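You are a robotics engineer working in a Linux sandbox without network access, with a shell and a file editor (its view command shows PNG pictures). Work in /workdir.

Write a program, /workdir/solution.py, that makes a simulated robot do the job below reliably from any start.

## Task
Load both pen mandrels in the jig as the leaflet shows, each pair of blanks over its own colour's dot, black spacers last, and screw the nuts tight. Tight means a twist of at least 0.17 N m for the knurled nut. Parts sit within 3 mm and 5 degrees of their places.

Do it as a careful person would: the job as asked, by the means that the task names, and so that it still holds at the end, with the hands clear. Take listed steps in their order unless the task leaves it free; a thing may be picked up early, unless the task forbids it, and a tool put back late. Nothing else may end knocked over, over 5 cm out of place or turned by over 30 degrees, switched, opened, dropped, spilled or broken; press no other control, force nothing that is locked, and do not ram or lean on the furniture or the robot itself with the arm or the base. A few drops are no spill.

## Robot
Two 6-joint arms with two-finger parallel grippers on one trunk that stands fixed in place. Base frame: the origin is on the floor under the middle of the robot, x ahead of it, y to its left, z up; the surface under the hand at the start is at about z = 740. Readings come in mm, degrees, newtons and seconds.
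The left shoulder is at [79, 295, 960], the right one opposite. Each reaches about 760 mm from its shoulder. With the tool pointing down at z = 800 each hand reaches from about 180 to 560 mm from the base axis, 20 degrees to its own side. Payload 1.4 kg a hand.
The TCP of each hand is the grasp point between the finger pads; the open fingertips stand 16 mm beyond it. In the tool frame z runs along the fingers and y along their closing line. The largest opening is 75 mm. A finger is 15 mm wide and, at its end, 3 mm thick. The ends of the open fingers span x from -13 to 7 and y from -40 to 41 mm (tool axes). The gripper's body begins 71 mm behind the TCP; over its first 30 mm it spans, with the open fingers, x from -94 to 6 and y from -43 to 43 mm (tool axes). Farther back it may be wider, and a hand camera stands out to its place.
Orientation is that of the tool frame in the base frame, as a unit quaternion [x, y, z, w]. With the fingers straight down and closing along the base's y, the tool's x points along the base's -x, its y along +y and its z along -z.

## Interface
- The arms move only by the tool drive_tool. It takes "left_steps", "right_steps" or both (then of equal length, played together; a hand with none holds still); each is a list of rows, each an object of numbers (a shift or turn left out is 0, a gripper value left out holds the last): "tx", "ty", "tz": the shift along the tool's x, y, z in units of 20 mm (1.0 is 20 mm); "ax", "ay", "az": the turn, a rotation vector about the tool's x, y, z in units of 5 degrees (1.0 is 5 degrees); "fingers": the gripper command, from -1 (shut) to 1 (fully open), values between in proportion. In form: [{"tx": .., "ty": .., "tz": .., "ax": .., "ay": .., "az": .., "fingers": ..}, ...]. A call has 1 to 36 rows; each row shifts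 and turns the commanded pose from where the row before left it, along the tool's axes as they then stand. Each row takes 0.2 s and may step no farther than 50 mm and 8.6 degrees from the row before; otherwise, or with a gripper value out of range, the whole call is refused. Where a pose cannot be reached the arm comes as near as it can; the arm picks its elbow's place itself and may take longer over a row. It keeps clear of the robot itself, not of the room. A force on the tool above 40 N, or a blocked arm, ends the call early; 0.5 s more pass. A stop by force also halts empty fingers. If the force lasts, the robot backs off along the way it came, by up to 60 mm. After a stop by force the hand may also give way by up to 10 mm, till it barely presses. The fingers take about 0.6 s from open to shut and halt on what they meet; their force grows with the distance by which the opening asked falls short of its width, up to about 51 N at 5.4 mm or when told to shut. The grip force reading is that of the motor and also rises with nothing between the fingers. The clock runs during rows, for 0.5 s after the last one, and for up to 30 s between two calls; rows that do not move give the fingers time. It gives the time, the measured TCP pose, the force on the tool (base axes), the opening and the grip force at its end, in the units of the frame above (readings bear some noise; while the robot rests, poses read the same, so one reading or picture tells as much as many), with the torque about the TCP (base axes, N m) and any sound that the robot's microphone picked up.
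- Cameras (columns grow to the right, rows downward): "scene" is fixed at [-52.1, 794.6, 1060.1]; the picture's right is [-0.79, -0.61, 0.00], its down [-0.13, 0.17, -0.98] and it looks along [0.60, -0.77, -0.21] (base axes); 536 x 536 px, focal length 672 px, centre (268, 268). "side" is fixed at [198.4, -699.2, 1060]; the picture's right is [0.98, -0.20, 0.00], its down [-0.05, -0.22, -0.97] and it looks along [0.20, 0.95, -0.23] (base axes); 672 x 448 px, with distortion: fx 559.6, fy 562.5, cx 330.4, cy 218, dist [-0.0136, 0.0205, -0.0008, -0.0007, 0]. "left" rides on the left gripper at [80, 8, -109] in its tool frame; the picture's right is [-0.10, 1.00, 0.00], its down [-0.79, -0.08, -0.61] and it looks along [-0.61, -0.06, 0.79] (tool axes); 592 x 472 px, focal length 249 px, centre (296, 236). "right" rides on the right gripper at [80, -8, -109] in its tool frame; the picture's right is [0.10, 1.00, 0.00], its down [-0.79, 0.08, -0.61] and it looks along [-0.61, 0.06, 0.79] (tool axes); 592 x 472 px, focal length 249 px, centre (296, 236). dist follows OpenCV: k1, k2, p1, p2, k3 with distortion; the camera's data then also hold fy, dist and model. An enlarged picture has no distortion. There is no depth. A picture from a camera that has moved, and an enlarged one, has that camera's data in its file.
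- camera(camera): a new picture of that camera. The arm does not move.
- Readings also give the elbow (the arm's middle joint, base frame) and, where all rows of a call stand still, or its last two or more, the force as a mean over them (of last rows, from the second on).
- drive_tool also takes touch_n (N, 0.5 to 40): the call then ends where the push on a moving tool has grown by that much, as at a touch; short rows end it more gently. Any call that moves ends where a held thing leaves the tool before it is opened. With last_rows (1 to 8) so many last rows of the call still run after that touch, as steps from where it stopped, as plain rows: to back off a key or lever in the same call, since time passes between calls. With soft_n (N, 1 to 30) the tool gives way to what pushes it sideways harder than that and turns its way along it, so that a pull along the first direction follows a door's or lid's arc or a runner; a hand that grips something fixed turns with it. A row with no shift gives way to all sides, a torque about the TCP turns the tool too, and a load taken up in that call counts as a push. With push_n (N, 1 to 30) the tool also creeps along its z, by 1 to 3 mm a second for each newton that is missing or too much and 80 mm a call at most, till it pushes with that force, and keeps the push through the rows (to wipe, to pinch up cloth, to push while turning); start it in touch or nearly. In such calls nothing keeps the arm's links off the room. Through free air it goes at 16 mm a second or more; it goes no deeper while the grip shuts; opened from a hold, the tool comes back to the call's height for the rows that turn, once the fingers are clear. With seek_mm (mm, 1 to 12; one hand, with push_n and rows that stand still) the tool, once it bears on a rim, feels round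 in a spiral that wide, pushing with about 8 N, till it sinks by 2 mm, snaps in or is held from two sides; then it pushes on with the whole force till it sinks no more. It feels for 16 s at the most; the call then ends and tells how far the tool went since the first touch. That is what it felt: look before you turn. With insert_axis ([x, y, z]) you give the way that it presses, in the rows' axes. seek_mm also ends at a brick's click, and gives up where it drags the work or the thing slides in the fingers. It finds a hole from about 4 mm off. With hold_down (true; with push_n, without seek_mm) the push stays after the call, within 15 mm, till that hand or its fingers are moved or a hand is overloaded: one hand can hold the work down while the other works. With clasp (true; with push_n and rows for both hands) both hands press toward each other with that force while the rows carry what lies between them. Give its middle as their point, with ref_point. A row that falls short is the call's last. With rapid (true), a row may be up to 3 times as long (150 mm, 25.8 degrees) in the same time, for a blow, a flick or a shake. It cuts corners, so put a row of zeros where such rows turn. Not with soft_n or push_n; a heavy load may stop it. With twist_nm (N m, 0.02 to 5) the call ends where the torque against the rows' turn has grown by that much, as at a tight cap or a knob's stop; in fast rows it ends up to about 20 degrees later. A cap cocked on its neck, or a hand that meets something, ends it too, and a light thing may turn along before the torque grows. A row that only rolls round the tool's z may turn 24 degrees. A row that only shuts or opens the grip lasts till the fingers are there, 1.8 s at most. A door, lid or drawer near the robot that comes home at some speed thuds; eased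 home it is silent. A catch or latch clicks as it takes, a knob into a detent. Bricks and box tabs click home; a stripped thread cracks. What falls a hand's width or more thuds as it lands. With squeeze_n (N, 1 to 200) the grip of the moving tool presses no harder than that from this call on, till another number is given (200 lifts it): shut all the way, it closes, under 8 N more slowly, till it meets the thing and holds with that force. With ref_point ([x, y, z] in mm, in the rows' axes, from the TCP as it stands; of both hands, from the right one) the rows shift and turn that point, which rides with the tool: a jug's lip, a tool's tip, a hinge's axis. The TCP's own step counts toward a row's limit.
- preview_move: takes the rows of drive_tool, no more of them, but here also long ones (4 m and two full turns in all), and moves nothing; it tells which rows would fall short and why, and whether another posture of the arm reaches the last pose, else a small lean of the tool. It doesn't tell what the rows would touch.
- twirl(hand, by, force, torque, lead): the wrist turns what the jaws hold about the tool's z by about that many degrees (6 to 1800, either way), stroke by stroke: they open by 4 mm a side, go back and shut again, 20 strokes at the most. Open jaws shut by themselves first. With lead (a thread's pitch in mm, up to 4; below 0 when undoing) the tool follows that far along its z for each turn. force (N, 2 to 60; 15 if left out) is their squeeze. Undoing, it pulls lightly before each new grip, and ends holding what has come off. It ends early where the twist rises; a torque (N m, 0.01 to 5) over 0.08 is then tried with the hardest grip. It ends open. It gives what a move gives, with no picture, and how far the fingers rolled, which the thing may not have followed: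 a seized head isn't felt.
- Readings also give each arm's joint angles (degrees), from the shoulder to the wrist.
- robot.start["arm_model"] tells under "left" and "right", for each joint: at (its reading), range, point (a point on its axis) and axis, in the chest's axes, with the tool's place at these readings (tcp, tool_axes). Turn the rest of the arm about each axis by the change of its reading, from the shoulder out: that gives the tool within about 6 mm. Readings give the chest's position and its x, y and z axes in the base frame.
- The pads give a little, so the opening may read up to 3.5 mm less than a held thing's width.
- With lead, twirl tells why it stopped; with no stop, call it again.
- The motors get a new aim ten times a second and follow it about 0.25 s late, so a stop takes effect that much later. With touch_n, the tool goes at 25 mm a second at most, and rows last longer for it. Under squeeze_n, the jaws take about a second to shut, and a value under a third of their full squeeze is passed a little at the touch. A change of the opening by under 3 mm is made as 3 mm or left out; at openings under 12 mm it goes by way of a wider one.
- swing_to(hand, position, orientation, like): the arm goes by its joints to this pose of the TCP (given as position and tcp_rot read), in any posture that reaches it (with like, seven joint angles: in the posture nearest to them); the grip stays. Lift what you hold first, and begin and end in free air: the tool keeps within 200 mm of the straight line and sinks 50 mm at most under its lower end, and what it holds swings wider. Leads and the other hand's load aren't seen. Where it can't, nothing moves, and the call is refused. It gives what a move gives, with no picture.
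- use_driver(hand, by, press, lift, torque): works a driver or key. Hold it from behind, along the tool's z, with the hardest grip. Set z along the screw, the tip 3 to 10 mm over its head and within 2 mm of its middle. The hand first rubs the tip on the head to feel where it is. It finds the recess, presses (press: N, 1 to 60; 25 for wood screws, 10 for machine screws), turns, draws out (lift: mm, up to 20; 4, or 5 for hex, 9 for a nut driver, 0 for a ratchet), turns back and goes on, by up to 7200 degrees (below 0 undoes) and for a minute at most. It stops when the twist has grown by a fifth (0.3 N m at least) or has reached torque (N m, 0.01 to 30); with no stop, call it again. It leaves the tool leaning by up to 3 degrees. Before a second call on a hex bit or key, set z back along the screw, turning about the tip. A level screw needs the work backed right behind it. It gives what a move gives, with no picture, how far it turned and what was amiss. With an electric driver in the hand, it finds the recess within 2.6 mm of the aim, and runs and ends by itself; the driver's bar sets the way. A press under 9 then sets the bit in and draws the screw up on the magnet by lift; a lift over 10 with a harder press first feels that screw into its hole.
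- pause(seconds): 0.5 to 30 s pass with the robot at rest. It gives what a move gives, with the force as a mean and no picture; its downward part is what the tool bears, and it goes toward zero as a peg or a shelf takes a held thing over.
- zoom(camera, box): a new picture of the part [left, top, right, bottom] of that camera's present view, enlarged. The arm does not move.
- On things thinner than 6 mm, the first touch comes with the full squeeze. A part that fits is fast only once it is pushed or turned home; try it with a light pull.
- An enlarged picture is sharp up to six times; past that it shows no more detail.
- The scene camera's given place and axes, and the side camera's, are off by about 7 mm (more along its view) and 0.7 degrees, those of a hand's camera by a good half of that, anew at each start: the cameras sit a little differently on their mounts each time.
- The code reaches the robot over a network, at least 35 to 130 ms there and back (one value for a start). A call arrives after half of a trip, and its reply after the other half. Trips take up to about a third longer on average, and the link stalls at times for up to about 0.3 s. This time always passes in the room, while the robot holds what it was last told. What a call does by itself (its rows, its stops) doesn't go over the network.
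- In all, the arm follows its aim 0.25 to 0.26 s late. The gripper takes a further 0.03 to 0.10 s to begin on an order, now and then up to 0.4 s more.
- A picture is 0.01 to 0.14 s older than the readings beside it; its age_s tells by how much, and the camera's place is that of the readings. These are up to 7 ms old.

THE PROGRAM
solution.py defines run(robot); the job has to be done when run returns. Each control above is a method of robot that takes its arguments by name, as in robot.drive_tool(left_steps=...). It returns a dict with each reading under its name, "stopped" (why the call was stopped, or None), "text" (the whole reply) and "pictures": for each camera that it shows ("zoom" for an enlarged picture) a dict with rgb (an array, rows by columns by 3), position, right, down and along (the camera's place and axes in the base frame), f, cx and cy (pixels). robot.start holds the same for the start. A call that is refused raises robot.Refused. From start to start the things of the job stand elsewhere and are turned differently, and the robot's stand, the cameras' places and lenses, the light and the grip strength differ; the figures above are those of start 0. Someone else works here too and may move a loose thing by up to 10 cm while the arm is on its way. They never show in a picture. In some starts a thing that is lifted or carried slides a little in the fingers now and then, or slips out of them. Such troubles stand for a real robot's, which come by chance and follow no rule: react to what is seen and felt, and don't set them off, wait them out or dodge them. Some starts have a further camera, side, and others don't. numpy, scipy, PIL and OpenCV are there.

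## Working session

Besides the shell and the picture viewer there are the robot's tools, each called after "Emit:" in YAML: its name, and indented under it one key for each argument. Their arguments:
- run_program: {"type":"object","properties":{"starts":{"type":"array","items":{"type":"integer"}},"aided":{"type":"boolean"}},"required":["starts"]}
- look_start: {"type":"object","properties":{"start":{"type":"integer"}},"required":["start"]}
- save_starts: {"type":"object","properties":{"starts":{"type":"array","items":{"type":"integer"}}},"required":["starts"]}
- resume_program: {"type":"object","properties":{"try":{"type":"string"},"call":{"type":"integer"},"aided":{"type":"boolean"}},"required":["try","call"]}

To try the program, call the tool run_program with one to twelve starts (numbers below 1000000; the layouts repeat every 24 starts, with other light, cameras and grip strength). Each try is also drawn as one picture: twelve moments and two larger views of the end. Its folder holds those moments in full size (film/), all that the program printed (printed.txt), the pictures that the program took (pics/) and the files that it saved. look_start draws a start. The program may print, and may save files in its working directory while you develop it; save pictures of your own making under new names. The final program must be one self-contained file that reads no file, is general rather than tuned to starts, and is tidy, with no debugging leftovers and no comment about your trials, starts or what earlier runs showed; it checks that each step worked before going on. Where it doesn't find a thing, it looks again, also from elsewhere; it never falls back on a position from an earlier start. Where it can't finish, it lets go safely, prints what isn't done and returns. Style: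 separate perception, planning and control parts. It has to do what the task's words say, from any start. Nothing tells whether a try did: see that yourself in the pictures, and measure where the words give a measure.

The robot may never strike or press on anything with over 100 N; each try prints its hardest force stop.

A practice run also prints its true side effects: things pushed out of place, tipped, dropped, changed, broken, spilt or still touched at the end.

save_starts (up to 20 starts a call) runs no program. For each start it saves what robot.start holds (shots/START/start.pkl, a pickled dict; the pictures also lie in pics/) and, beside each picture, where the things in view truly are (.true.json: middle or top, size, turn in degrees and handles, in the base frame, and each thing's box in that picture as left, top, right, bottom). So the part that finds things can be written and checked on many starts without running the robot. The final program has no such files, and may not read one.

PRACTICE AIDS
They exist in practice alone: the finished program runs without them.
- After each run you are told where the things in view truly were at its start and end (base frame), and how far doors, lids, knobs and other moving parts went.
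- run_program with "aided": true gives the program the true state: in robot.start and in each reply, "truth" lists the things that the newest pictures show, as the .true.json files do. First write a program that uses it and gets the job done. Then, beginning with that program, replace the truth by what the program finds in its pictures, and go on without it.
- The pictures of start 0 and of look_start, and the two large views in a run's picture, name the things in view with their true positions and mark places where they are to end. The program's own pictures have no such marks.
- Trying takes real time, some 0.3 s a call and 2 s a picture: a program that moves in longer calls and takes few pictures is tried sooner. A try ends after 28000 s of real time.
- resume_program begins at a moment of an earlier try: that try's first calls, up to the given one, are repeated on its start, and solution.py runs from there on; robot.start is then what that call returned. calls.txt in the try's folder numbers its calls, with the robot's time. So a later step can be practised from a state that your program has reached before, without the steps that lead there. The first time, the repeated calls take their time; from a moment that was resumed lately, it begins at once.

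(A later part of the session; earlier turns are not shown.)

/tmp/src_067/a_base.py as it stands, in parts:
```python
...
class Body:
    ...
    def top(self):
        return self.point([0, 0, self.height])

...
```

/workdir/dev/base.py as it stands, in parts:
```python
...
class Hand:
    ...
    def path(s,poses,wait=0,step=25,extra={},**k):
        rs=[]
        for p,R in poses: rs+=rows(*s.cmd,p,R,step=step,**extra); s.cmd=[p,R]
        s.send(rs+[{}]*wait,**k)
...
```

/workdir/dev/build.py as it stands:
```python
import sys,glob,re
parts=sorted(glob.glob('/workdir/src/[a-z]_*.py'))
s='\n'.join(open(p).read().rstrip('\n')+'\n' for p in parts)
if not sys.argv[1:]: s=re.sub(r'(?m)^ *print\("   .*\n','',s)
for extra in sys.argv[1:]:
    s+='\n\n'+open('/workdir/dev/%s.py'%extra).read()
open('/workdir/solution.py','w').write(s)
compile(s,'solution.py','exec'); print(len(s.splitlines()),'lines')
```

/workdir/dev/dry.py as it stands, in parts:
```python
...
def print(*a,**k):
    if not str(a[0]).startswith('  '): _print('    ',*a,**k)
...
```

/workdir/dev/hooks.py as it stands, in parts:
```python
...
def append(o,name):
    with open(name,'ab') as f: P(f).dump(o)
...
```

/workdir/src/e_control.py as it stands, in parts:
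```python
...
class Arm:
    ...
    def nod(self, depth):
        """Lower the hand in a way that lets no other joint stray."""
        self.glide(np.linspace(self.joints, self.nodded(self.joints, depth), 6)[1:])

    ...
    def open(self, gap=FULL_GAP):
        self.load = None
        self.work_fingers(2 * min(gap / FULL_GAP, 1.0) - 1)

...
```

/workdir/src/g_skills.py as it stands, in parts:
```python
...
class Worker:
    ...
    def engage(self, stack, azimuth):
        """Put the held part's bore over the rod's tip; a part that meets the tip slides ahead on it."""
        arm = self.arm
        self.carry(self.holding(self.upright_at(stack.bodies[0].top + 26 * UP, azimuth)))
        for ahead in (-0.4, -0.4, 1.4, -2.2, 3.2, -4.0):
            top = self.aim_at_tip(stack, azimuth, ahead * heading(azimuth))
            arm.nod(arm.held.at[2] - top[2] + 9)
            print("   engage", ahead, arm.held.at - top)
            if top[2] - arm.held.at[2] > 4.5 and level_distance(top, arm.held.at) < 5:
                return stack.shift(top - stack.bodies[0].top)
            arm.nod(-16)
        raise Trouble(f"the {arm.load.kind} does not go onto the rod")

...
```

```bash
cd /workdir; python3 - <<'EOF'
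import glob,re
for d in sorted(glob.glob('runs/067_start*')):
    cur=None; out=[]
    for l in open(d+'/detail.txt'):
        if l.startswith('  >'): cur=l.split()[1] if l.split()[1] not in('steel','brass','spacer','nut','mandrel','screw') else None
        elif 'seated' in l and 'yaw' in l and cur: out.append('| %s %s'%(cur[0],l.split('yaw')[1].strip()))
        elif 'squared' in l: out.append('>'+l.split()[1])
    print(d[5:],' '.join(out))
EOF
grep -n -A12 "> brass\|> steel\|> spacer" runs/067_start139/detail.txt | grep -E ">|engage|lowered" | cut -c1-120 | tail -32
```

```text
067_start127 | p 8 >2.4 | y 10 >5.7 | p 4 | y 1
067_start128 | p 5 | y 3 | y 4 | p 4
067_start129 | p 3 | y -2 >5.9 | p 4 | y 6
067_start130 | p 4 | y 4 | y 6 | p 5
067_start131 | y 5 | p 0 >-1.1 >2.9 | y 3 | p -2 >5.3
067_start132 | p 3 | y 0 >4.2 | p 3 | y 5
067_start134 | p -10 >6.1 | y 4 | y 12 >4.6 | p 6
067_start136 | p 3 | y -9 >4.1 | p 3 | y 4
067_start137 | p 2 | y 6 | y 4 | p 5
067_start138 | p 2 | y 4 | p 4 | y 4
067_start139 | p 5 | y 2 | y 10 >7.2 >7.1 >4.6 | p 1 >3.2
067_start140 | y 4 | p 4 | y 3 | p 3
34:  > steel [436.  18.] l tilt 45 lean 0.0 askew 0.0 az 320.0 330.0 cost 5.1 purple call 185 see 39 t 317
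39-   engage -0.4 [ 0.41  0.42 -2.68]
42-   engage -0.4 [ 0.1   0.66 -2.33]
45-   engage 1.4 [ 1.59 -0.54 -2.18]
52:  > steel [440. -72.] r tilt 45 lean 0.0 askew 0.0 az 30.0 30.0 cost 5.2 yellow call 359 see 81 t 537
57-   engage -0.4 [ 0.91 -1.1  -8.31]
59-   lowered 110 of 166 [0.2 0.6 0.8]
61-  > purple [409. 164.] l tilt 48 lean 0.0 askew 0.0 az 270.0 0.0 cost 6.4 purple call 398 see 91 t 604
104:  > brass [ 545. -258.] r tilt 45 lean 0.0 askew 0.0 az 10.0 30.0 cost 5.2 yellow call 637 see 157 t 938
109-   engage -0.4 [ 0.1   0.05 -7.05]
111-   lowered 100 of 106 [-0.7  0.  -0.7]
113:  > brass [ 484. -146.] l tilt 45 lean 0.0 askew 0.0 az 320.0 330.0 cost 6.6 purple call 669 see 167 t 986
118-   engage -0.4 [-0.18 -0.31 -3.67]
121-   engage -0.4 [ 0.22  0.07 -2.75]
124-   engage 1.4 [ 1.39 -1.45 -5.78]
158:  > steel [438. 101.] l tilt 45 lean 0.0 askew 0.0 az 330.0 330.0 cost 5.1 purple call 959 see 242 t 1425
163-   engage -0.4 [-0.02  0.44 -3.1 ]
166-   engage -0.4 [-0.07 -0.42 -8.58]
168-   lowered 40 of 44 [-0.9 -0.1  0.1]
170:  > steel [ 404. -270.] r tilt 45 lean 0.0 askew 0.0 az 0.0 30.0 cost 5.2 yellow call 1043 see 267 t 1533
175-   engage -0.4 [ 0.13  0.   -8.32]
177-   lowered 37 of 43 [-1.5  1.6 -0.1]
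179:  > spacer [ 351. -223.] r tilt 45 lean 0.0 askew 0.0 az 10.0 30.0 cost 5.5 yellow call 1087 see 277 t 1605
184-   engage -0.4 [ 0.89 -0.81 -6.9 ]
186-   lowered 30 of 32 [-0.4 -0.5  0.3]
188:  > spacer [642. -62.] r tilt 39 lean 10 askew 0.0 az 20.0 50.0 cost 11.4 [370.  80.] call 1122 see 288 t 1657
192:  > spacer [371.  81.] l tilt 45 lean 0.0 askew 0.0 az 290.0 330.0 cost 5.1 purple call 1141 see 293 t 1694
197-   engage -0.4 [ 0.09  0.11 -4.6 ]
199-   lowered 30 of 32 [-0.4  0.4 -1.9]
201-  > nut [380. -12.] l tilt 45 lean 0.0 askew 0.0 az 310.0 0.0 cost 6.8 purple call 1207 see 310 t 1791
```

```bash
cd /workdir; python3 - <<'EOF'
import glob,re,numpy as np
Z=[];per={}
for d in sorted(glob.glob('runs/06[017]_start*')+glob.glob('runs/056_start*')):
    for l in open(d+'/detail.txt'):
        if l.startswith('   engage'):
            v=[float(x) for x in re.findall(r'-?\d+\.?\d*',l.split('[')[1])]; Z.append(v); per.setdefault(d[5:],[]).append(v[2])
Z=np.array(Z); h,e=np.histogram(Z[:,2],np.arange(-13,4,1.)); print(dict(zip(e.astype(int).tolist(),h.tolist())))
for k,v in per.items():
    v=np.array(v)
    if (v>-4.5).sum()>=3: print(k,len(v),v[v>-4.5].round(1),'median ok %.1f'%np.median(v[v<=-4.5]))
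EOF
```

```text
{-13: 11, -12: 27, -11: 85, -10: 128, -9: 144, -8: 101, -7: 77, -6: 51, -5: 15, -4: 10, -3: 11, -2: 8, -1: 2, 0: 3, 1: 2, 2: 3}
060_start106 17 [-2.2 -4.1 -4.3] median ok -8.3
060_start109 12 [ 2.9  3.   2.8 -3.4] median ok -8.2
061_start133 17 [-1.5 -1.3 -1. ] median ok -6.9
067_start129 18 [-3.7 -1.2 -3.5 -4.4] median ok -7.7
067_start139 28 [-2.7 -2.3 -2.2 -2.7 -4.  -3.5  1.   0.8  1.   0.9  0.5 -3.7 -2.8 -3.1] median ok -6.9
```

```bash
cd /workdir; cat > /tmp/e.py <<'EOF'
import sys; sys.path.insert(0,'/workdir/dev'); from sub import *
sub('g','''            arm.nod(arm.held.at[2] - top[2] + 9)
''','''            arm.nod(arm.held.at[2] - top[2] + 9)
            if 1.5 < top[2] - arm.held.at[2] < 5:        # it has entered, but friction holds the arm back
                print("   short", arm.held.at - top)
                arm.nod(9)
''')
EOF
python3 /tmp/e.py; python3 dev/build.py hooks x_full; rm -rf /tmp/src_070; cp -r src /tmp/src_070
```

```text
3406 lines
```

Emit:
run_program:
  starts: [139,141,142,143,144,145,146,147,148,149,150,151]

```text
start 139: the program ran to its end; ended at 2163 s after 1126 calls; force stops 0; side effects: none; picture: runs/070_start139/film.png
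truly, at the start (base frame, mm): pen mandrel middle [536.0, 250.0, 871.0], turned -90.0 degrees; steel bushing middle [433.0, 15.0, 745.0], turned 22.0 degrees; purple pen blank middle [617.0, 148.0, 765.0], turned 13.0 degrees; brass bushing middle [538.0, -262.0, 746.0], turned 131.0 degrees; purple pen blank middle [407.0, 162.0, 765.0], turned -59.0 degrees; steel bushing middle [396.0, -273.0, 745.0], turned -28.0 degrees; black spacer middle [344.0, -224.0, 748.0], turned -47.0 degrees; pen mandrel middle [604.0, 250.0, 871.0], turned -90.0 degrees; steel bushing middle [436.0, 99.0, 745.0], turned 171.0 degrees; yellow pen blank middle [543.0, 167.0, 765.0], turned -63.0 degrees; brass bushing middle [478.0, -149.0, 746.0], turned 177.0 degrees; yellow pen blank middle [334.0, 227.0, 765.0], turned 168.0 degrees; steel bushing middle [435.0, -75.0, 745.0], turned -168.0 degrees; black spacer middle [638.0, -67.0, 748.0], turned 158.0 degrees; knurled nut middle [376.0, -14.0, 745.0], turned 62.0 degrees; knurled nut middle [484.0, -204.0, 745.0], turned -107.0 degrees
truly, at the end (base frame, mm): pen mandrel middle [540.0, 55.0, 871.0], turned -93.0 degrees; steel bushing middle [540.0, 55.0, 829.0], turned 29.0 degrees; purple pen blank middle [540.0, 55.0, 922.0], turned 10.0 degrees; brass bushing middle [540.0, -55.0, 891.0], turned 137.0 degrees; purple pen blank middle [540.0, 55.0, 860.0], turned -1.0 degrees; steel bushing middle [540.0, -55.0, 952.0], turned 85.0 degrees; black spacer middle [540.0, -55.0, 966.0], turned 38.0 degrees; pen mandrel middle [540.0, -55.0, 870.0], turned -153.0 degrees; steel bushing middle [540.0, 55.0, 952.0], turned 178.0 degrees; yellow pen blank middle [540.0, -55.0, 922.0], turned -99.0 degrees; brass bushing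 middle [540.0, 55.0, 891.0], turned -177.0 degrees; yellow pen blank middle [540.0, -55.0, 860.0], turned 89.0 degrees; steel bushing middle [540.0, -55.0, 829.0], turned -174.0 degrees; black spacer middle [540.0, 55.0, 966.0], turned 169.0 degrees; knurled nut middle [540.0, 55.0, 979.0], turned 66.0 degrees; knurled nut middle [540.0, -55.0, 979.0], turned -115.0 degrees
Both mandrels are loaded and their nuts are tight.
calls 1126 setbacks 0 t 2162 real 1371 [8, 8] [True, True]

start 141: the program ran to its end; ended at 1446 s after 795 calls; force stops 0; side effects: none; picture: runs/070_start141/film.png
truly, at the start (base frame, mm): pen mandrel middle [436.0, 300.0, 871.0], turned -90.0 degrees; steel bushing middle [432.0, -157.0, 745.0], turned -42.0 degrees; purple pen blank middle [570.0, 11.0, 765.0], turned -150.0 degrees; brass bushing middle [360.0, -122.0, 746.0], turned 167.0 degrees; purple pen blank middle [571.0, 63.0, 765.0], turned -169.0 degrees; steel bushing middle [389.0, 236.0, 745.0], turned 164.0 degrees; black spacer middle [368.0, -50.0, 748.0], turned -149.0 degrees; pen mandrel middle [504.0, 300.0, 871.0], turned -90.0 degrees; steel bushing middle [488.0, -83.0, 745.0], turned 105.0 degrees; yellow pen blank middle [531.0, 71.0, 765.0], turned -141.0 degrees; brass bushing middle [331.0, 114.0, 746.0], turned -61.0 degrees; yellow pen blank middle [300.0, 33.0, 765.0], turned -54.0 degrees; steel bushing middle [545.0, -36.0, 745.0], turned 13.0 degrees; black spacer middle [272.0, -45.0, 748.0], turned -60.0 degrees; knurled nut middle [328.0, -165.0, 745.0], turned -24.0 degrees; knurled nut middle [223.0, -229.0, 745.0], turned 112.0 degrees
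truly, at the end (base frame, mm): pen mandrel middle [440.0, -5.0, 871.0], turned -150.0 degrees; steel bushing middle [404.0, -221.0, 745.0], turned -42.0 degrees; purple pen blank middle [440.0, 105.0, 860.0], turned -87.0 degrees; brass bushing middle [440.0, 105.0, 891.0], turned -163.0 degrees; purple pen blank middle [559.0, 59.0, 750.0], turned -171.0 degrees; steel bushing middle [440.0, 105.0, 829.0], turned 143.0 degrees; black spacer middle [368.0, -50.0, 748.0], turned -149.0 degrees; pen mandrel middle [440.0, 105.0, 871.0], turned -88.0 degrees; steel bushing middle [440.0, -5.0, 829.0], turned 112.0 degrees; yellow pen blank middle [528.0, 34.0, 750.0], turned 100.0 degrees; brass bushing middle [440.0, -4.0, 891.0], turned -70.0 degrees; yellow pen blank middle [440.0, -5.0, 860.0], turned 3.0 degrees; steel bushing middle [545.0, -36.0, 745.0], turned 13.0 degrees; black spacer middle [272.0, -45.0, 748.0], turned -60.0 degrees; knurled nut middle [328.0, -165.0, 745.0], turned -24.0 degrees; knurled nut middle [223.0, -229.0, 745.0], turned 112.0 degrees
The job is not done: there were too many setbacks.
calls 795 setbacks 21 t 1446 real 1010 [4, 4] [False, False]

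start 142: the program ran to its end; ended at 1826 s after 919 calls; force stops 0; side effects: none; picture: runs/070_start142/film.png
truly, at the start (base frame, mm): pen mandrel middle [436.0, 300.0, 871.0], turned -90.0 degrees; steel bushing middle [384.0, 160.0, 745.0], turned 86.0 degrees; purple pen blank middle [353.0, 199.0, 765.0], turned 104.0 degrees; brass bushing middle [322.0, -176.0, 746.0], turned -165.0 degrees; purple pen blank middle [344.0, -17.0, 765.0], turned -174.0 degrees; steel bushing middle [348.0, 113.0, 745.0], turned 66.0 degrees; black spacer middle [240.0, -229.0, 748.0], turned 12.0 degrees; pen mandrel middle [504.0, 300.0, 871.0], turned -90.0 degrees; steel bushing middle [429.0, 192.0, 745.0], turned 16.0 degrees; yellow pen blank middle [566.0, 41.0, 765.0], turned 124.0 degrees; brass bushing middle [381.0, -114.0, 746.0], turned -46.0 degrees; yellow pen blank middle [289.0, 247.0, 765.0], turned 23.0 degrees; steel bushing middle [255.0, -69.0, 745.0], turned 49.0 degrees; black spacer middle [527.0, 90.0, 748.0], turned -124.0 degrees; knurled nut middle [325.0, -85.0, 745.0], turned 171.0 degrees; knurled nut middle [442.0, -93.0, 745.0], turned 154.0 degrees
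truly, at the end (base frame, mm): pen mandrel middle [440.0, 105.0, 870.0], turned -94.0 degrees; steel bushing middle [440.0, -5.0, 952.0], turned 77.0 degrees; purple pen blank middle [440.0, 105.0, 922.0], turned 87.0 degrees; brass bushing middle [440.0, 105.0, 891.0], turned -144.0 degrees; purple pen blank middle [440.0, 105.0, 860.0], turned -91.0 degrees; steel bushing middle [440.0, 105.0, 829.0], turned 74.0 degrees; black spacer middle [440.0, 105.0, 966.0], turned 57.0 degrees; pen mandrel middle [440.0, -5.0, 870.0], turned -154.0 degrees; steel bushing middle [440.0, 105.0, 952.0], turned -6.0 degrees; yellow pen blank middle [440.0, -5.0, 922.0], turned -2.0 degrees; brass bushing middle [440.0, -5.0, 891.0], turned -37.0 degrees; yellow pen blank middle [440.0, -5.0, 860.0], turned 86.0 degrees; steel bushing middle [440.0, -5.0, 829.0], turned 69.0 degrees; black spacer middle [440.0, -5.0, 966.0], turned -67.0 degrees; knurled nut middle [440.0, 105.0, 979.0], turned -150.0 degrees; knurled nut middle [440.0, -5.0, 979.0], turned 165.0 degrees
Both mandrels are loaded and their nuts are tight.
calls 919 setbacks 0 t 1826 real 1191 [8, 8] [True, True]

start 143: the program ran to its end; ended at 2173 s after 1109 calls; force stops 0; side effects: none; picture: runs/070_start143/film.png
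truly, at the start (base frame, mm): pen mandrel middle [536.0, 300.0, 871.0], turned -90.0 degrees; steel bushing middle [663.0, -193.0, 745.0], turned -109.0 degrees; purple pen blank middle [561.0, 207.0, 765.0], turned 54.0 degrees; brass bushing middle [389.0, 72.0, 746.0], turned 102.0 degrees; purple pen blank middle [689.0, 116.0, 765.0], turned 57.0 degrees; steel bushing middle [637.0, 99.0, 745.0], turned -63.0 degrees; black spacer middle [464.0, -76.0, 748.0], turned -164.0 degrees; pen mandrel middle [604.0, 300.0, 871.0], turned -90.0 degrees; steel bushing middle [370.0, -109.0, 745.0], turned -176.0 degrees; yellow pen blank middle [445.0, 243.0, 765.0], turned 129.0 degrees; brass bushing middle [423.0, 103.0, 746.0], turned -171.0 degrees; yellow pen blank middle [730.0, 327.0, 765.0], turned 57.0 degrees; steel bushing middle [515.0, -114.0, 745.0], turned -80.0 degrees; black spacer middle [611.0, -63.0, 748.0], turned 12.0 degrees; knurled nut middle [546.0, -232.0, 745.0], turned 117.0 degrees; knurled nut middle [349.0, -19.0, 745.0], turned -94.0 degrees
truly, at the end (base frame, mm): pen mandrel middle [540.0, 105.0, 870.0], turned -94.0 degrees; steel bushing middle [540.0, 105.0, 952.0], turned -44.0 degrees; purple pen blank middle [540.0, 105.0, 860.0], turned 90.0 degrees; brass bushing middle [540.0, 105.0, 891.0], turned 119.0 degrees; purple pen blank middle [540.0, 105.0, 922.0], turned 89.0 degrees; steel bushing middle [540.0, 106.0, 829.0], turned -56.0 degrees; black spacer middle [540.0, 105.0, 966.0], turned -139.0 degrees; pen mandrel middle [540.0, -5.0, 871.0], turned -154.0 degrees; steel bushing middle [540.0, -5.0, 829.0], turned -168.0 degrees; yellow pen blank middle [540.0, -5.0, 922.0], turned 177.0 degrees; brass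 bushing middle [540.0, -5.0, 891.0], turned 45.0 degrees; yellow pen blank middle [540.0, -5.0, 860.0], turned 88.0 degrees; steel bushing middle [540.0, -5.0, 952.0], turned -78.0 degrees; black spacer middle [540.0, -5.0, 966.0], turned -4.0 degrees; knurled nut middle [540.0, -5.0, 979.0], turned 114.0 degrees; knurled nut middle [540.0, 105.0, 979.0], turned -74.0 degrees
Both mandrels are loaded and their nuts are tight.
calls 1109 setbacks 1 t 2173 real 1362 [8, 8] [True, True]

start 144: the program ran to its end; ended at 1769 s after 916 calls; force stops 0; side effects: none; picture: runs/070_start144/film.png
truly, at the start (base frame, mm): pen mandrel middle [486.0, 350.0, 871.0], turned -90.0 degrees; steel bushing middle [390.0, 17.0, 745.0], turned -148.0 degrees; purple pen blank middle [404.0, 116.0, 765.0], turned -113.0 degrees; brass bushing middle [403.0, -38.0, 746.0], turned -87.0 degrees; purple pen blank middle [300.0, 341.0, 765.0], turned -142.0 degrees; steel bushing middle [318.0, -14.0, 745.0], turned 45.0 degrees; black spacer middle [289.0, -52.0, 748.0], turned -99.0 degrees; pen mandrel middle [554.0, 350.0, 871.0], turned -90.0 degrees; steel bushing middle [366.0, -24.0, 745.0], turned 74.0 degrees; yellow pen blank middle [395.0, 262.0, 765.0], turned 150.0 degrees; brass bushing middle [395.0, 177.0, 746.0], turned -77.0 degrees; yellow pen blank middle [338.0, 39.0, 765.0], turned -7.0 degrees; steel bushing middle [334.0, 80.0, 745.0], turned -108.0 degrees; black spacer middle [454.0, -39.0, 748.0], turned -95.0 degrees; knurled nut middle [298.0, -175.0, 745.0], turned 119.0 degrees; knurled nut middle [407.0, -80.0, 745.0], turned -141.0 degrees
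truly, at the end (base frame, mm): pen mandrel middle [490.0, 45.0, 871.0], turned -154.0 degrees; steel bushing middle [490.0, 155.0, 952.0], turned -148.0 degrees; purple pen blank middle [490.0, 155.0, 860.0], turned -92.0 degrees; brass bushing middle [490.0, 155.0, 891.0], turned -51.0 degrees; purple pen blank middle [490.0, 155.0, 922.0], turned -94.0 degrees; steel bushing middle [490.0, 45.0, 952.0], turned 59.0 degrees; black spacer middle [490.0, 45.0, 966.0], turned -72.0 degrees; pen mandrel middle [490.0, 155.0, 871.0], turned -94.0 degrees; steel bushing middle [490.0, 45.0, 829.0], turned 69.0 degrees; yellow pen blank middle [490.0, 45.0, 860.0], turned 91.0 degrees; brass bushing middle [490.0, 45.0, 891.0], turned -91.0 degrees; yellow pen blank middle [490.0, 45.0, 922.0], turned 88.0 degrees; steel bushing middle [490.0, 155.0, 829.0], turned -73.0 degrees; black spacer middle [490.0, 155.0, 966.0], turned -104.0 degrees; knurled nut middle [490.0, 45.0, 979.0], turned 144.0 degrees; knurled nut middle [490.0, 155.0, 979.0], turned -108.0 degrees
Both mandrels are loaded and their nuts are tight.
calls 916 setbacks 0 t 1769 real 1263 [8, 8] [True, True]

start 145: the program ran to its end; ended at 2052 s after 1066 calls; force stops 0; side effects: none; picture: runs/070_start145/film.png
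truly, at the start (base frame, mm): pen mandrel middle [486.0, 250.0, 871.0], turned -90.0 degrees; steel bushing middle [405.0, -113.0, 745.0], turned -97.0 degrees; purple pen blank middle [593.0, 15.0, 765.0], turned -11.0 degrees; brass bushing middle [404.0, -44.0, 746.0], turned -16.0 degrees; purple pen blank middle [385.0, 220.0, 765.0], turned -44.0 degrees; steel bushing middle [393.0, 95.0, 745.0], turned 90.0 degrees; black spacer middle [444.0, -259.0, 748.0], turned 51.0 degrees; pen mandrel middle [554.0, 250.0, 871.0], turned -90.0 degrees; steel bushing middle [303.0, -62.0, 745.0], turned -12.0 degrees; yellow pen blank middle [443.0, -153.0, 765.0], turned 100.0 degrees; brass bushing middle [344.0, -154.0, 746.0], turned -154.0 degrees; yellow pen blank middle [405.0, 56.0, 765.0], turned -41.0 degrees; steel bushing middle [578.0, -23.0, 745.0], turned -145.0 degrees; black spacer middle [386.0, -186.0, 748.0], turned 126.0 degrees; knurled nut middle [435.0, -208.0, 745.0], turned -114.0 degrees; knurled nut middle [281.0, -286.0, 745.0], turned 158.0 degrees
truly, at the end (base frame, mm): pen mandrel middle [490.0, 55.0, 871.0], turned -94.0 degrees; steel bushing middle [490.0, -55.0, 952.0], turned -144.0 degrees; purple pen blank middle [490.0, 55.0, 922.0], turned -3.0 degrees; brass bushing middle [490.0, -55.0, 891.0], turned -12.0 degrees; purple pen blank middle [490.0, 55.0, 860.0], turned -3.0 degrees; steel bushing middle [490.0, 55.0, 829.0], turned 99.0 degrees; black spacer middle [490.0, 55.0, 966.0], turned 83.0 degrees; pen mandrel middle [490.0, -55.0, 871.0], turned -154.0 degrees; steel bushing middle [490.0, -55.0, 829.0], turned -38.0 degrees; yellow pen blank middle [490.0, -55.0, 922.0], turned 87.0 degrees; brass bushing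 middle [490.0, 55.0, 891.0], turned -121.0 degrees; yellow pen blank middle [490.0, -55.0, 860.0], turned -92.0 degrees; steel bushing middle [490.0, 55.0, 952.0], turned 153.0 degrees; black spacer middle [490.0, -55.0, 966.0], turned 118.0 degrees; knurled nut middle [490.0, -55.0, 979.0], turned -82.0 degrees; knurled nut middle [490.0, 55.0, 979.0], turned -139.0 degrees
Both mandrels are loaded and their nuts are tight.
calls 1066 setbacks 2 t 2052 real 1314 [8, 8] [True, True]

start 146: the program ran to its end; ended at 1910 s after 988 calls; force stops 0; side effects: none; picture: runs/070_start146/film.png
truly, at the start (base frame, mm): pen mandrel middle [436.0, 250.0, 871.0], turned -90.0 degrees; steel bushing middle [307.0, -233.0, 745.0], turned -101.0 degrees; purple pen blank middle [306.0, 3.0, 765.0], turned -99.0 degrees; brass bushing middle [552.0, 95.0, 746.0], turned -155.0 degrees; purple pen blank middle [369.0, 164.0, 765.0], turned -127.0 degrees; steel bushing middle [313.0, 54.0, 745.0], turned 170.0 degrees; black spacer middle [245.0, -204.0, 748.0], turned 44.0 degrees; pen mandrel middle [504.0, 250.0, 871.0], turned -90.0 degrees; steel bushing middle [597.0, -10.0, 745.0], turned 73.0 degrees; yellow pen blank middle [236.0, 222.0, 765.0], turned 7.0 degrees; brass bushing middle [429.0, -140.0, 746.0], turned -136.0 degrees; yellow pen blank middle [295.0, 164.0, 765.0], turned 106.0 degrees; steel bushing middle [523.0, -44.0, 745.0], turned 120.0 degrees; black spacer middle [351.0, -213.0, 748.0], turned 166.0 degrees; knurled nut middle [308.0, -171.0, 745.0], turned -172.0 degrees; knurled nut middle [559.0, -227.0, 745.0], turned -99.0 degrees
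truly, at the end (base frame, mm): pen mandrel middle [440.0, -55.0, 871.0], turned -154.0 degrees; steel bushing middle [440.0, 55.0, 829.0], turned -62.0 degrees; purple pen blank middle [440.0, 55.0, 922.0], turned 0.0 degrees; brass bushing middle [440.0, 55.0, 891.0], turned -154.0 degrees; purple pen blank middle [440.0, 55.0, 860.0], turned -91.0 degrees; steel bushing middle [440.0, -55.0, 829.0], turned 165.0 degrees; black spacer middle [440.0, -55.0, 966.0], turned 79.0 degrees; pen mandrel middle [440.0, 55.0, 871.0], turned -154.0 degrees; steel bushing middle [440.0, 55.0, 952.0], turned 58.0 degrees; yellow pen blank middle [440.0, -55.0, 860.0], turned -92.0 degrees; brass bushing middle [440.0, -55.0, 891.0], turned -129.0 degrees; yellow pen blank middle [440.0, -55.0, 922.0], turned -3.0 degrees; steel bushing middle [440.0, -55.0, 952.0], turned 95.0 degrees; black spacer middle [440.0, 55.0, 966.0], turned 151.0 degrees; knurled nut middle [440.0, 55.0, 979.0], turned -116.0 degrees; knurled nut middle [440.0, -55.0, 979.0], turned -70.0 degrees
Both mandrels are loaded and their nuts are tight.
calls 988 setbacks 1 t 1910 real 1257 [8, 8] [True, True]

start 147: the program ran to its end; ended at 1885 s after 972 calls; force stops 0; side effects: none; picture: runs/070_start147/film.png
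truly, at the start (base frame, mm): pen mandrel middle [486.0, 200.0, 871.0], turned -90.0 degrees; steel bushing middle [608.0, -274.0, 745.0], turned 39.0 degrees; purple pen blank middle [623.0, 215.0, 765.0], turned -19.0 degrees; brass bushing middle [594.0, 17.0, 746.0], turned -144.0 degrees; purple pen blank middle [522.0, 104.0, 765.0], turned -113.0 degrees; steel bushing middle [398.0, -51.0, 745.0], turned 32.0 degrees; black spacer middle [369.0, -306.0, 748.0], turned -65.0 degrees; pen mandrel middle [554.0, 200.0, 871.0], turned -90.0 degrees; steel bushing middle [634.0, 51.0, 745.0], turned -38.0 degrees; yellow pen blank middle [390.0, -99.0, 765.0], turned 171.0 degrees; brass bushing middle [276.0, -91.0, 746.0], turned -77.0 degrees; yellow pen blank middle [316.0, 188.0, 765.0], turned 6.0 degrees; steel bushing middle [441.0, -264.0, 745.0], turned 129.0 degrees; black spacer middle [569.0, -230.0, 748.0], turned 178.0 degrees; knurled nut middle [306.0, -233.0, 745.0], turned 23.0 degrees; knurled nut middle [422.0, -214.0, 745.0], turned 133.0 degrees
truly, at the end (base frame, mm): pen mandrel middle [490.0, 5.0, 870.0], turned -93.0 degrees; steel bushing middle [490.0, 5.0, 829.0], turned 63.0 degrees; purple pen blank middle [490.0, 5.0, 922.0], turned -2.0 degrees; brass bushing middle [490.0, -105.0, 891.0], turned -159.0 degrees; purple pen blank middle [490.0, 5.0, 860.0], turned -90.0 degrees; steel bushing middle [490.0, -105.0, 952.0], turned 16.0 degrees; black spacer middle [490.0, 5.0, 966.0], turned -42.0 degrees; pen mandrel middle [490.0, -105.0, 871.0], turned -154.0 degrees; steel bushing middle [490.0, 5.0, 952.0], turned -61.0 degrees; yellow pen blank middle [490.0, -105.0, 860.0], turned -179.0 degrees; brass bushing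 middle [490.0, 5.0, 891.0], turned -56.0 degrees; yellow pen blank middle [490.0, -105.0, 922.0], turned -91.0 degrees; steel bushing middle [490.0, -105.0, 829.0], turned 144.0 degrees; black spacer middle [490.0, -105.0, 966.0], turned -169.0 degrees; knurled nut middle [490.0, 5.0, 979.0], turned 26.0 degrees; knurled nut middle [490.0, -105.0, 979.0], turned 137.0 degrees
Both mandrels are loaded and their nuts are tight.
calls 972 setbacks 1 t 1885 real 1269 [8, 8] [True, True]

start 148: the program ran to its end; ended at 1820 s after 925 calls; force stops 0; side effects: none; picture: runs/070_start148/film.png
truly, at the start (base frame, mm): pen mandrel middle [626.0, -202.0, 871.0], turned -135.0 degrees; steel bushing middle [580.0, -424.0, 745.0], turned -26.0 degrees; purple pen blank middle [337.0, -336.0, 765.0], turned -70.0 degrees; brass bushing middle [433.0, -528.0, 746.0], turned 165.0 degrees; purple pen blank middle [396.0, -169.0, 765.0], turned -123.0 degrees; steel bushing middle [306.0, -609.0, 745.0], turned -179.0 degrees; black spacer middle [242.0, -305.0, 748.0], turned -176.0 degrees; pen mandrel middle [675.0, -250.0, 871.0], turned -135.0 degrees; steel bushing middle [354.0, -463.0, 745.0], turned -74.0 degrees; yellow pen blank middle [395.0, -575.0, 765.0], turned 126.0 degrees; brass bushing middle [421.0, -265.0, 746.0], turned -164.0 degrees; yellow pen blank middle [423.0, -124.0, 765.0], turned 116.0 degrees; steel bushing middle [334.0, -491.0, 745.0], turned -65.0 degrees; black spacer middle [354.0, -292.0, 748.0], turned -80.0 degrees; knurled nut middle [301.0, -549.0, 745.0], turned -99.0 degrees; knurled nut middle [493.0, -462.0, 745.0], turned 28.0 degrees
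truly, at the end (base frame, mm): pen mandrel middle [491.0, -343.0, 871.0], turned -139.0 degrees; steel bushing middle [414.0, -421.0, 952.0], turned -105.0 degrees; purple pen blank middle [491.0, -343.0, 860.0], turned -47.0 degrees; brass bushing middle [414.0, -421.0, 891.0], turned 167.0 degrees; purple pen blank middle [491.0, -343.0, 922.0], turned 133.0 degrees; steel bushing middle [491.0, -343.0, 829.0], turned -133.0 degrees; black spacer middle [414.0, -421.0, 966.0], turned -118.0 degrees; pen mandrel middle [414.0, -421.0, 871.0], turned -139.0 degrees; steel bushing middle [491.0, -343.0, 952.0], turned -54.0 degrees; yellow pen blank middle [414.0, -421.0, 860.0], turned 134.0 degrees; brass bushing middle [491.0, -343.0, 891.0], turned -167.0 degrees; yellow pen blank middle [414.0, -421.0, 922.0], turned 46.0 degrees; steel bushing middle [414.0, -420.0, 829.0], turned -72.0 degrees; black spacer middle [491.0, -343.0, 966.0], turned -60.0 degrees; knurled nut middle [491.0, -343.0, 979.0], turned -51.0 degrees; knurled nut middle [414.0, -421.0, 979.0], turned -34.0 degrees
Both mandrels are loaded and their nuts are tight.
calls 925 setbacks 0 t 1820 real 1231 [8, 8] [True, True]

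start 149: the program ran to its end; ended at 2023 s after 1020 calls; force stops 0; side effects: none; picture: runs/070_start149/film.png
truly, at the start (base frame, mm): pen mandrel middle [486.0, 200.0, 871.0], turned -90.0 degrees; steel bushing middle [592.0, -183.0, 745.0], turned -151.0 degrees; purple pen blank middle [324.0, -73.0, 765.0], turned 102.0 degrees; brass bushing middle [387.0, -93.0, 746.0], turned -80.0 degrees; purple pen blank middle [413.0, 134.0, 765.0], turned 61.0 degrees; steel bushing middle [573.0, 30.0, 745.0], turned 22.0 degrees; black spacer middle [336.0, -294.0, 748.0], turned 31.0 degrees; pen mandrel middle [554.0, 200.0, 871.0], turned -90.0 degrees; steel bushing middle [399.0, 22.0, 745.0], turned -27.0 degrees; yellow pen blank middle [325.0, 201.0, 765.0], turned 143.0 degrees; brass bushing middle [366.0, -39.0, 746.0], turned -163.0 degrees; yellow pen blank middle [547.0, 278.0, 765.0], turned 120.0 degrees; steel bushing middle [470.0, -206.0, 745.0], turned 174.0 degrees; black spacer middle [294.0, -115.0, 748.0], turned 64.0 degrees; knurled nut middle [427.0, -306.0, 745.0], turned -51.0 degrees; knurled nut middle [584.0, -109.0, 745.0], turned 103.0 degrees
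truly, at the end (base frame, mm): pen mandrel middle [490.0, 5.0, 871.0], turned -93.0 degrees; steel bushing middle [490.0, -105.0, 952.0], turned -145.0 degrees; purple pen blank middle [490.0, 5.0, 922.0], turned -180.0 degrees; brass bushing middle [490.0, -105.0, 891.0], turned -114.0 degrees; purple pen blank middle [490.0, 5.0, 860.0], turned 90.0 degrees; steel bushing middle [490.0, 5.0, 952.0], turned 35.0 degrees; black spacer middle [490.0, -105.0, 966.0], turned 82.0 degrees; pen mandrel middle [490.0, -105.0, 870.0], turned -154.0 degrees; steel bushing middle [490.0, 5.0, 829.0], turned -20.0 degrees; yellow pen blank middle [490.0, -105.0, 860.0], turned 90.0 degrees; brass bushing middle [490.0, 5.0, 891.0], turned -142.0 degrees; yellow pen blank middle [490.0, -105.0, 922.0], turned -91.0 degrees; steel bushing middle [490.0, -105.0, 829.0], turned -172.0 degrees; black spacer middle [490.0, 5.0, 966.0], turned 87.0 degrees; knurled nut middle [490.0, -105.0, 979.0], turned -16.0 degrees; knurled nut middle [490.0, 5.0, 979.0], turned 50.0 degrees
Both mandrels are loaded and their nuts are tight.
calls 1020 setbacks 0 t 2023 real 1309 [8, 8] [True, True]

start 150: the program ran to its end; ended at 2204 s after 1175 calls; force stops 0; side effects: none; picture: runs/070_start150/film.png
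truly, at the start (base frame, mm): pen mandrel middle [486.0, 200.0, 871.0], turned -90.0 degrees; steel bushing middle [524.0, 82.0, 745.0], turned 88.0 degrees; purple pen blank middle [477.0, 96.0, 765.0], turned 114.0 degrees; brass bushing middle [502.0, -295.0, 746.0], turned -108.0 degrees; purple pen blank middle [567.0, 129.0, 765.0], turned 46.0 degrees; steel bushing middle [618.0, -115.0, 745.0], turned 176.0 degrees; black spacer middle [363.0, -208.0, 748.0], turned 107.0 degrees; pen mandrel middle [554.0, 200.0, 871.0], turned -90.0 degrees; steel bushing middle [648.0, -230.0, 745.0], turned 158.0 degrees; yellow pen blank middle [297.0, -7.0, 765.0], turned -131.0 degrees; brass bushing middle [576.0, -169.0, 746.0], turned -72.0 degrees; yellow pen blank middle [423.0, 246.0, 765.0], turned -94.0 degrees; steel bushing middle [417.0, -174.0, 745.0], turned -51.0 degrees; black spacer middle [584.0, -41.0, 748.0], turned 139.0 degrees; knurled nut middle [362.0, -141.0, 745.0], turned 120.0 degrees; knurled nut middle [394.0, -55.0, 745.0], turned 96.0 degrees
truly, at the end (base frame, mm): pen mandrel middle [490.0, 5.0, 871.0], turned -94.0 degrees; steel bushing middle [490.0, 5.0, 952.0], turned 67.0 degrees; purple pen blank middle [490.0, 5.0, 860.0], turned 87.0 degrees; brass bushing middle [490.0, -105.0, 891.0], turned -100.0 degrees; purple pen blank middle [490.0, 5.0, 922.0], turned 88.0 degrees; steel bushing middle [490.0, 5.0, 829.0], turned 166.0 degrees; black spacer middle [490.0, 5.0, 966.0], turned 86.0 degrees; pen mandrel middle [490.0, -105.0, 871.0], turned -153.0 degrees; steel bushing middle [490.0, -105.0, 952.0], turned 166.0 degrees; yellow pen blank middle [490.0, -105.0, 860.0], turned -179.0 degrees; brass bushing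 middle [490.0, 5.0, 891.0], turned -77.0 degrees; yellow pen blank middle [490.0, -105.0, 922.0], turned -2.0 degrees; steel bushing middle [490.0, -105.0, 829.0], turned -60.0 degrees; black spacer middle [490.0, -105.0, 966.0], turned 78.0 degrees; knurled nut middle [490.0, -105.0, 979.0], turned 115.0 degrees; knurled nut middle [490.0, 5.0, 979.0], turned 87.0 degrees
Both mandrels are loaded and their nuts are tight.
calls 1175 setbacks 1 t 2204 real 1357 [8, 8] [True, True]

start 151: the program ran to its end; ended at 1850 s after 935 calls; force stops 0; side effects: none; picture: runs/070_start151/film.png
truly, at the start (base frame, mm): pen mandrel middle [436.0, 200.0, 871.0], turned -90.0 degrees; steel bushing middle [564.0, -232.0, 745.0], turned 40.0 degrees; purple pen blank middle [298.0, 67.0, 765.0], turned 80.0 degrees; brass bushing middle [528.0, 49.0, 746.0], turned 37.0 degrees; purple pen blank middle [341.0, -163.0, 765.0], turned -99.0 degrees; steel bushing middle [248.0, 154.0, 745.0], turned 144.0 degrees; black spacer middle [351.0, -307.0, 748.0], turned 100.0 degrees; pen mandrel middle [504.0, 200.0, 871.0], turned -90.0 degrees; steel bushing middle [299.0, -27.0, 745.0], turned -40.0 degrees; yellow pen blank middle [293.0, 115.0, 765.0], turned 123.0 degrees; brass bushing middle [304.0, -302.0, 746.0], turned -123.0 degrees; yellow pen blank middle [544.0, -20.0, 765.0], turned 178.0 degrees; steel bushing middle [286.0, -78.0, 745.0], turned -7.0 degrees; black spacer middle [352.0, -118.0, 748.0], turned 58.0 degrees; knurled nut middle [258.0, -118.0, 745.0], turned 78.0 degrees; knurled nut middle [523.0, -178.0, 745.0], turned 153.0 degrees
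truly, at the end (base frame, mm): pen mandrel middle [440.0, -105.0, 871.0], turned -154.0 degrees; steel bushing middle [440.0, -105.0, 829.0], turned 66.0 degrees; purple pen blank middle [440.0, 5.0, 860.0], turned -1.0 degrees; brass bushing middle [440.0, -105.0, 891.0], turned 83.0 degrees; purple pen blank middle [440.0, 5.0, 922.0], turned 178.0 degrees; steel bushing middle [440.0, -105.0, 952.0], turned 87.0 degrees; black spacer middle [440.0, -105.0, 966.0], turned 93.0 degrees; pen mandrel middle [440.0, 5.0, 870.0], turned -154.0 degrees; steel bushing middle [440.0, 5.0, 952.0], turned -27.0 degrees; yellow pen blank middle [440.0, -105.0, 860.0], turned 2.0 degrees; brass bushing middle [440.0, 5.0, 891.0], turned -148.0 degrees; yellow pen blank middle [440.0, -105.0, 922.0], turned 86.0 degrees; steel bushing middle [440.0, 5.0, 829.0], turned 9.0 degrees; black spacer middle [440.0, 5.0, 966.0], turned 71.0 degrees; knurled nut middle [440.0, 5.0, 979.0], turned 111.0 degrees; knurled nut middle [440.0, -105.0, 979.0], turned 180.0 degrees
Both mandrels are loaded and their nuts are tight.
calls 935 setbacks 0 t 1850 real 1229 [8, 8] [True, True]
```

```bash
cd /workdir; grep -B3 -A2 -E 'Trying|^   !' runs/070_start141/detail.txt | head -220
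```

```text
   load [ 0.  -0.1  0. ] [-0.1  0.  -0. ] 0.73
   stand 0 [1.5 0.5 0.1] 0.74
  > steel [ 434. -160.] r tilt 45 lean 0.0 askew 0.0 az 20.0 40.0 cost 4.9 yellow call 173 see 42 t 305
   !1 take take take come_from_above look call 181 see 43 gap [20.6, 25.3]
Setback: the steel is not seen where it should be.
   review 2 [('steel', array([ 406., -225.,  746.]), False, 0, 0.8)] []
--
  > purple [574.   5.] r tilt 52 lean 0 askew 0 az 0.0 90.0 cost 6.2 [310.  20.] call 292 see 113 t 507
   pick [-0.96  1.54 -0.18]
   load [ 0.   0.  -0.8] [-0.3 -0.4  0.1] 0.93
   !2 deliver put_down put_down carry travel follow glide glide drive send call 311 see 116 gap [32.8, 0.0]
Setback: the right arm was stopped: stopped in row 36 (right hand): the held thing left the tool; the commanded pose is now the measured one.
   review 2 [('purple', array([284., -20., 750.]), True, 57, 0.94)] []
  > purple [576.  57.] r tilt 57 lean -10 askew 0 az 90.0 0.0 cost 28.4 [ 450. -120.] call 325 see 130 t 576
   pick [  9.48 -18.45 -18.04]
   !3 take take take call 344 see 134 gap [32.8, 31.0]
Setback: the fingers do not get round the purple.
  > purple [577.  53.] r tilt 57 lean -10 askew 0 az 90.0 0.0 cost 26.0 [ 450. -120.] call 347 see 134 t 620
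   !4 take take take come_from_above look call 351 see 135 gap [32.8, 31.0]
Setback: the purple is not seen where it should be.
   review 5 [('purple', array([565.,  54., 750.]), True, 83, 0.97)] []
--
   lowered 102 of 106 [-1.   0.3 -0.3]
   seated 0.71 [ 1.23 -0.33 -0.34] yaw 30
  > yellow [536.  65.] l tilt 32 lean 0 askew -22 az 270.0 0.0 cost 10.5 [330.  60.] call 553 see 287 t 983
   !5 take take take come_from_above look call 558 see 288 gap [37.1, 30.7]
Setback: the yellow is not seen where it should be.
   review 5 [('yellow', array([533.,  29., 750.]), True, 99, 0.96)] []
  > purple [590.  51.] l tilt 90 lean 0.0 askew 42 az 90.0 90.0 cost 20.3 [354.83  17.06] call 595 see 407 t 1071
   !6 take take take come_from_above above reach call 602 see 408 gap [62.2, 30.7]
Setback: the left arm can't reach its goal.
  > purple [590.  51.] l tilt 90 lean 0.0 askew 42 az 90.0 90.0 cost 23.3 [354.83  17.06] call 605 see 408 t 1100
   !7 take take take come_from_above above reach call 609 see 409 gap [62.0, 30.7]
Setback: the left arm can't reach its goal.
   review 2 [('purple', array([564.,  53., 750.]), True, 83, 0.96)] []
  > purple [589.  50.] l tilt 90 lean 0.0 askew 42 az 90.0 90.0 cost 26.3 [354.82  17.01] call 623 see 437 t 1130
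   !8 take take take come_from_above above reach call 627 see 438 gap [61.9, 30.7]
Setback: the left arm can't reach its goal.
  > purple [589.  50.] l tilt 90 lean 0.0 askew 42 az 90.0 90.0 cost 29.3 [354.82  17.01] call 630 see 438 t 1147
   !9 take take take come_from_above above reach call 634 see 439 gap [61.9, 30.7]
Setback: the left arm can't reach its goal.
   review 2 [('purple', array([564.,  53., 750.]), True, 83, 0.95)] []
  > purple [589.  50.] l tilt 90 lean 0.0 askew 25 az 90.0 90.0 cost 21.5 [354.82  57.04] call 647 see 467 t 1171
   !10 take take take come_from_above settle reach call 652 see 468 gap [61.4, 30.7]
Setback: the left arm can't reach its goal.
  > purple [589.  50.] l tilt 90 lean 0.0 askew 25 az 90.0 90.0 cost 24.5 [354.82  57.04] call 655 see 468 t 1191
   !11 take take take come_from_above settle reach call 659 see 469 gap [62.5, 30.7]
Setback: the left arm can't reach its goal.
   review 2 [('purple', array([565.,  53., 750.]), True, 83, 0.99)] []
  > purple [590.  50.] l tilt 90 lean 0.0 askew 42 az 90.0 90.0 cost 32.6 [354.82  17.04] call 672 see 497 t 1213
   !12 take take take come_from_above above reach call 676 see 498 gap [62.5, 30.7]
Setback: the left arm can't reach its goal.
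  > purple [590.  50.] l tilt 90 lean 0.0 askew 42 az 90.0 90.0 cost 35.6 [354.82  17.04] call 679 see 498 t 1230
   !13 take take take come_from_above above reach call 683 see 499 gap [63.1, 30.7]
Setback: the left arm can't reach its goal.
   review 2 [('purple', array([565.,  52., 750.]), True, 83, 0.96)] []
  > purple [590.  50.] l tilt 90 lean 0.0 askew 42 az 90.0 90.0 cost 39.2 [354.83  17.06] call 697 see 527 t 1260
   !14 take take take come_from_above above reach call 701 see 528 gap [63.0, 30.7]
Setback: the left arm can't reach its goal.
  > purple [590.  50.] l tilt 90 lean 0.0 askew 42 az 90.0 90.0 cost 42.2 [354.83  17.06] call 704 see 528 t 1276
   !15 take take take come_from_above above reach call 708 see 529 gap [62.9, 30.7]
Setback: the left arm can't reach its goal.
   review 3 [('purple', array([564.,  53., 750.]), True, 83, 0.96)] []
  > purple [589.  50.] l tilt 90 lean 0.0 askew 25 az 90.0 90.0 cost 27.1 [354.83  57.05] call 728 see 578 t 1322
   !16 take take take come_from_above settle reach call 733 see 579 gap [61.9, 30.7]
Setback: the left arm can't reach its goal.
  > purple [589.  50.] l tilt 90 lean 0.0 askew 25 az 90.0 90.0 cost 30.1 [354.83  57.05] call 735 see 579 t 1340
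   !17 take take take come_from_above settle reach call 739 see 580 gap [61.9, 30.7]
Setback: the left arm can't reach its goal.
   review 2 [('purple', array([565.,  53., 750.]), True, 83, 0.96)] []
  > purple [590.  50.] l tilt 90 lean 0.0 askew 42 az 90.0 90.0 cost 44.7 [354.82  17.04] call 752 see 608 t 1364
   !18 take take take come_from_above above reach call 756 see 609 gap [61.9, 30.7]
Setback: the left arm can't reach its goal.
  > purple [590.  50.] l tilt 90 lean 0.0 askew 42 az 90.0 90.0 cost 47.7 [354.82  17.04] call 759 see 609 t 1380
   !19 take take take come_from_above above reach call 763 see 610 gap [62.5, 30.7]
Setback: the left arm can't reach its goal.
   review 2 [('purple', array([564.,  52., 750.]), True, 83, 0.96)] []
  > purple [589.  49.] l tilt 90 lean 0.0 askew 25 az 90.0 90.0 cost 33.5 [354.82  57.03] call 777 see 638 t 1408
   !20 take take take come_from_above settle reach call 782 see 639 gap [62.5, 30.7]
Setback: the left arm can't reach its goal.
  > purple [589.  49.] l tilt 90 lean 0.0 askew 25 az 90.0 90.0 cost 36.5 [354.82  57.03] call 785 see 639 t 1427
   !21 take take take come_from_above settle reach call 789 see 640 gap [62.5, 30.7]
Setback: the left arm can't reach its goal.
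The job is not done: there were too many setbacks.
```

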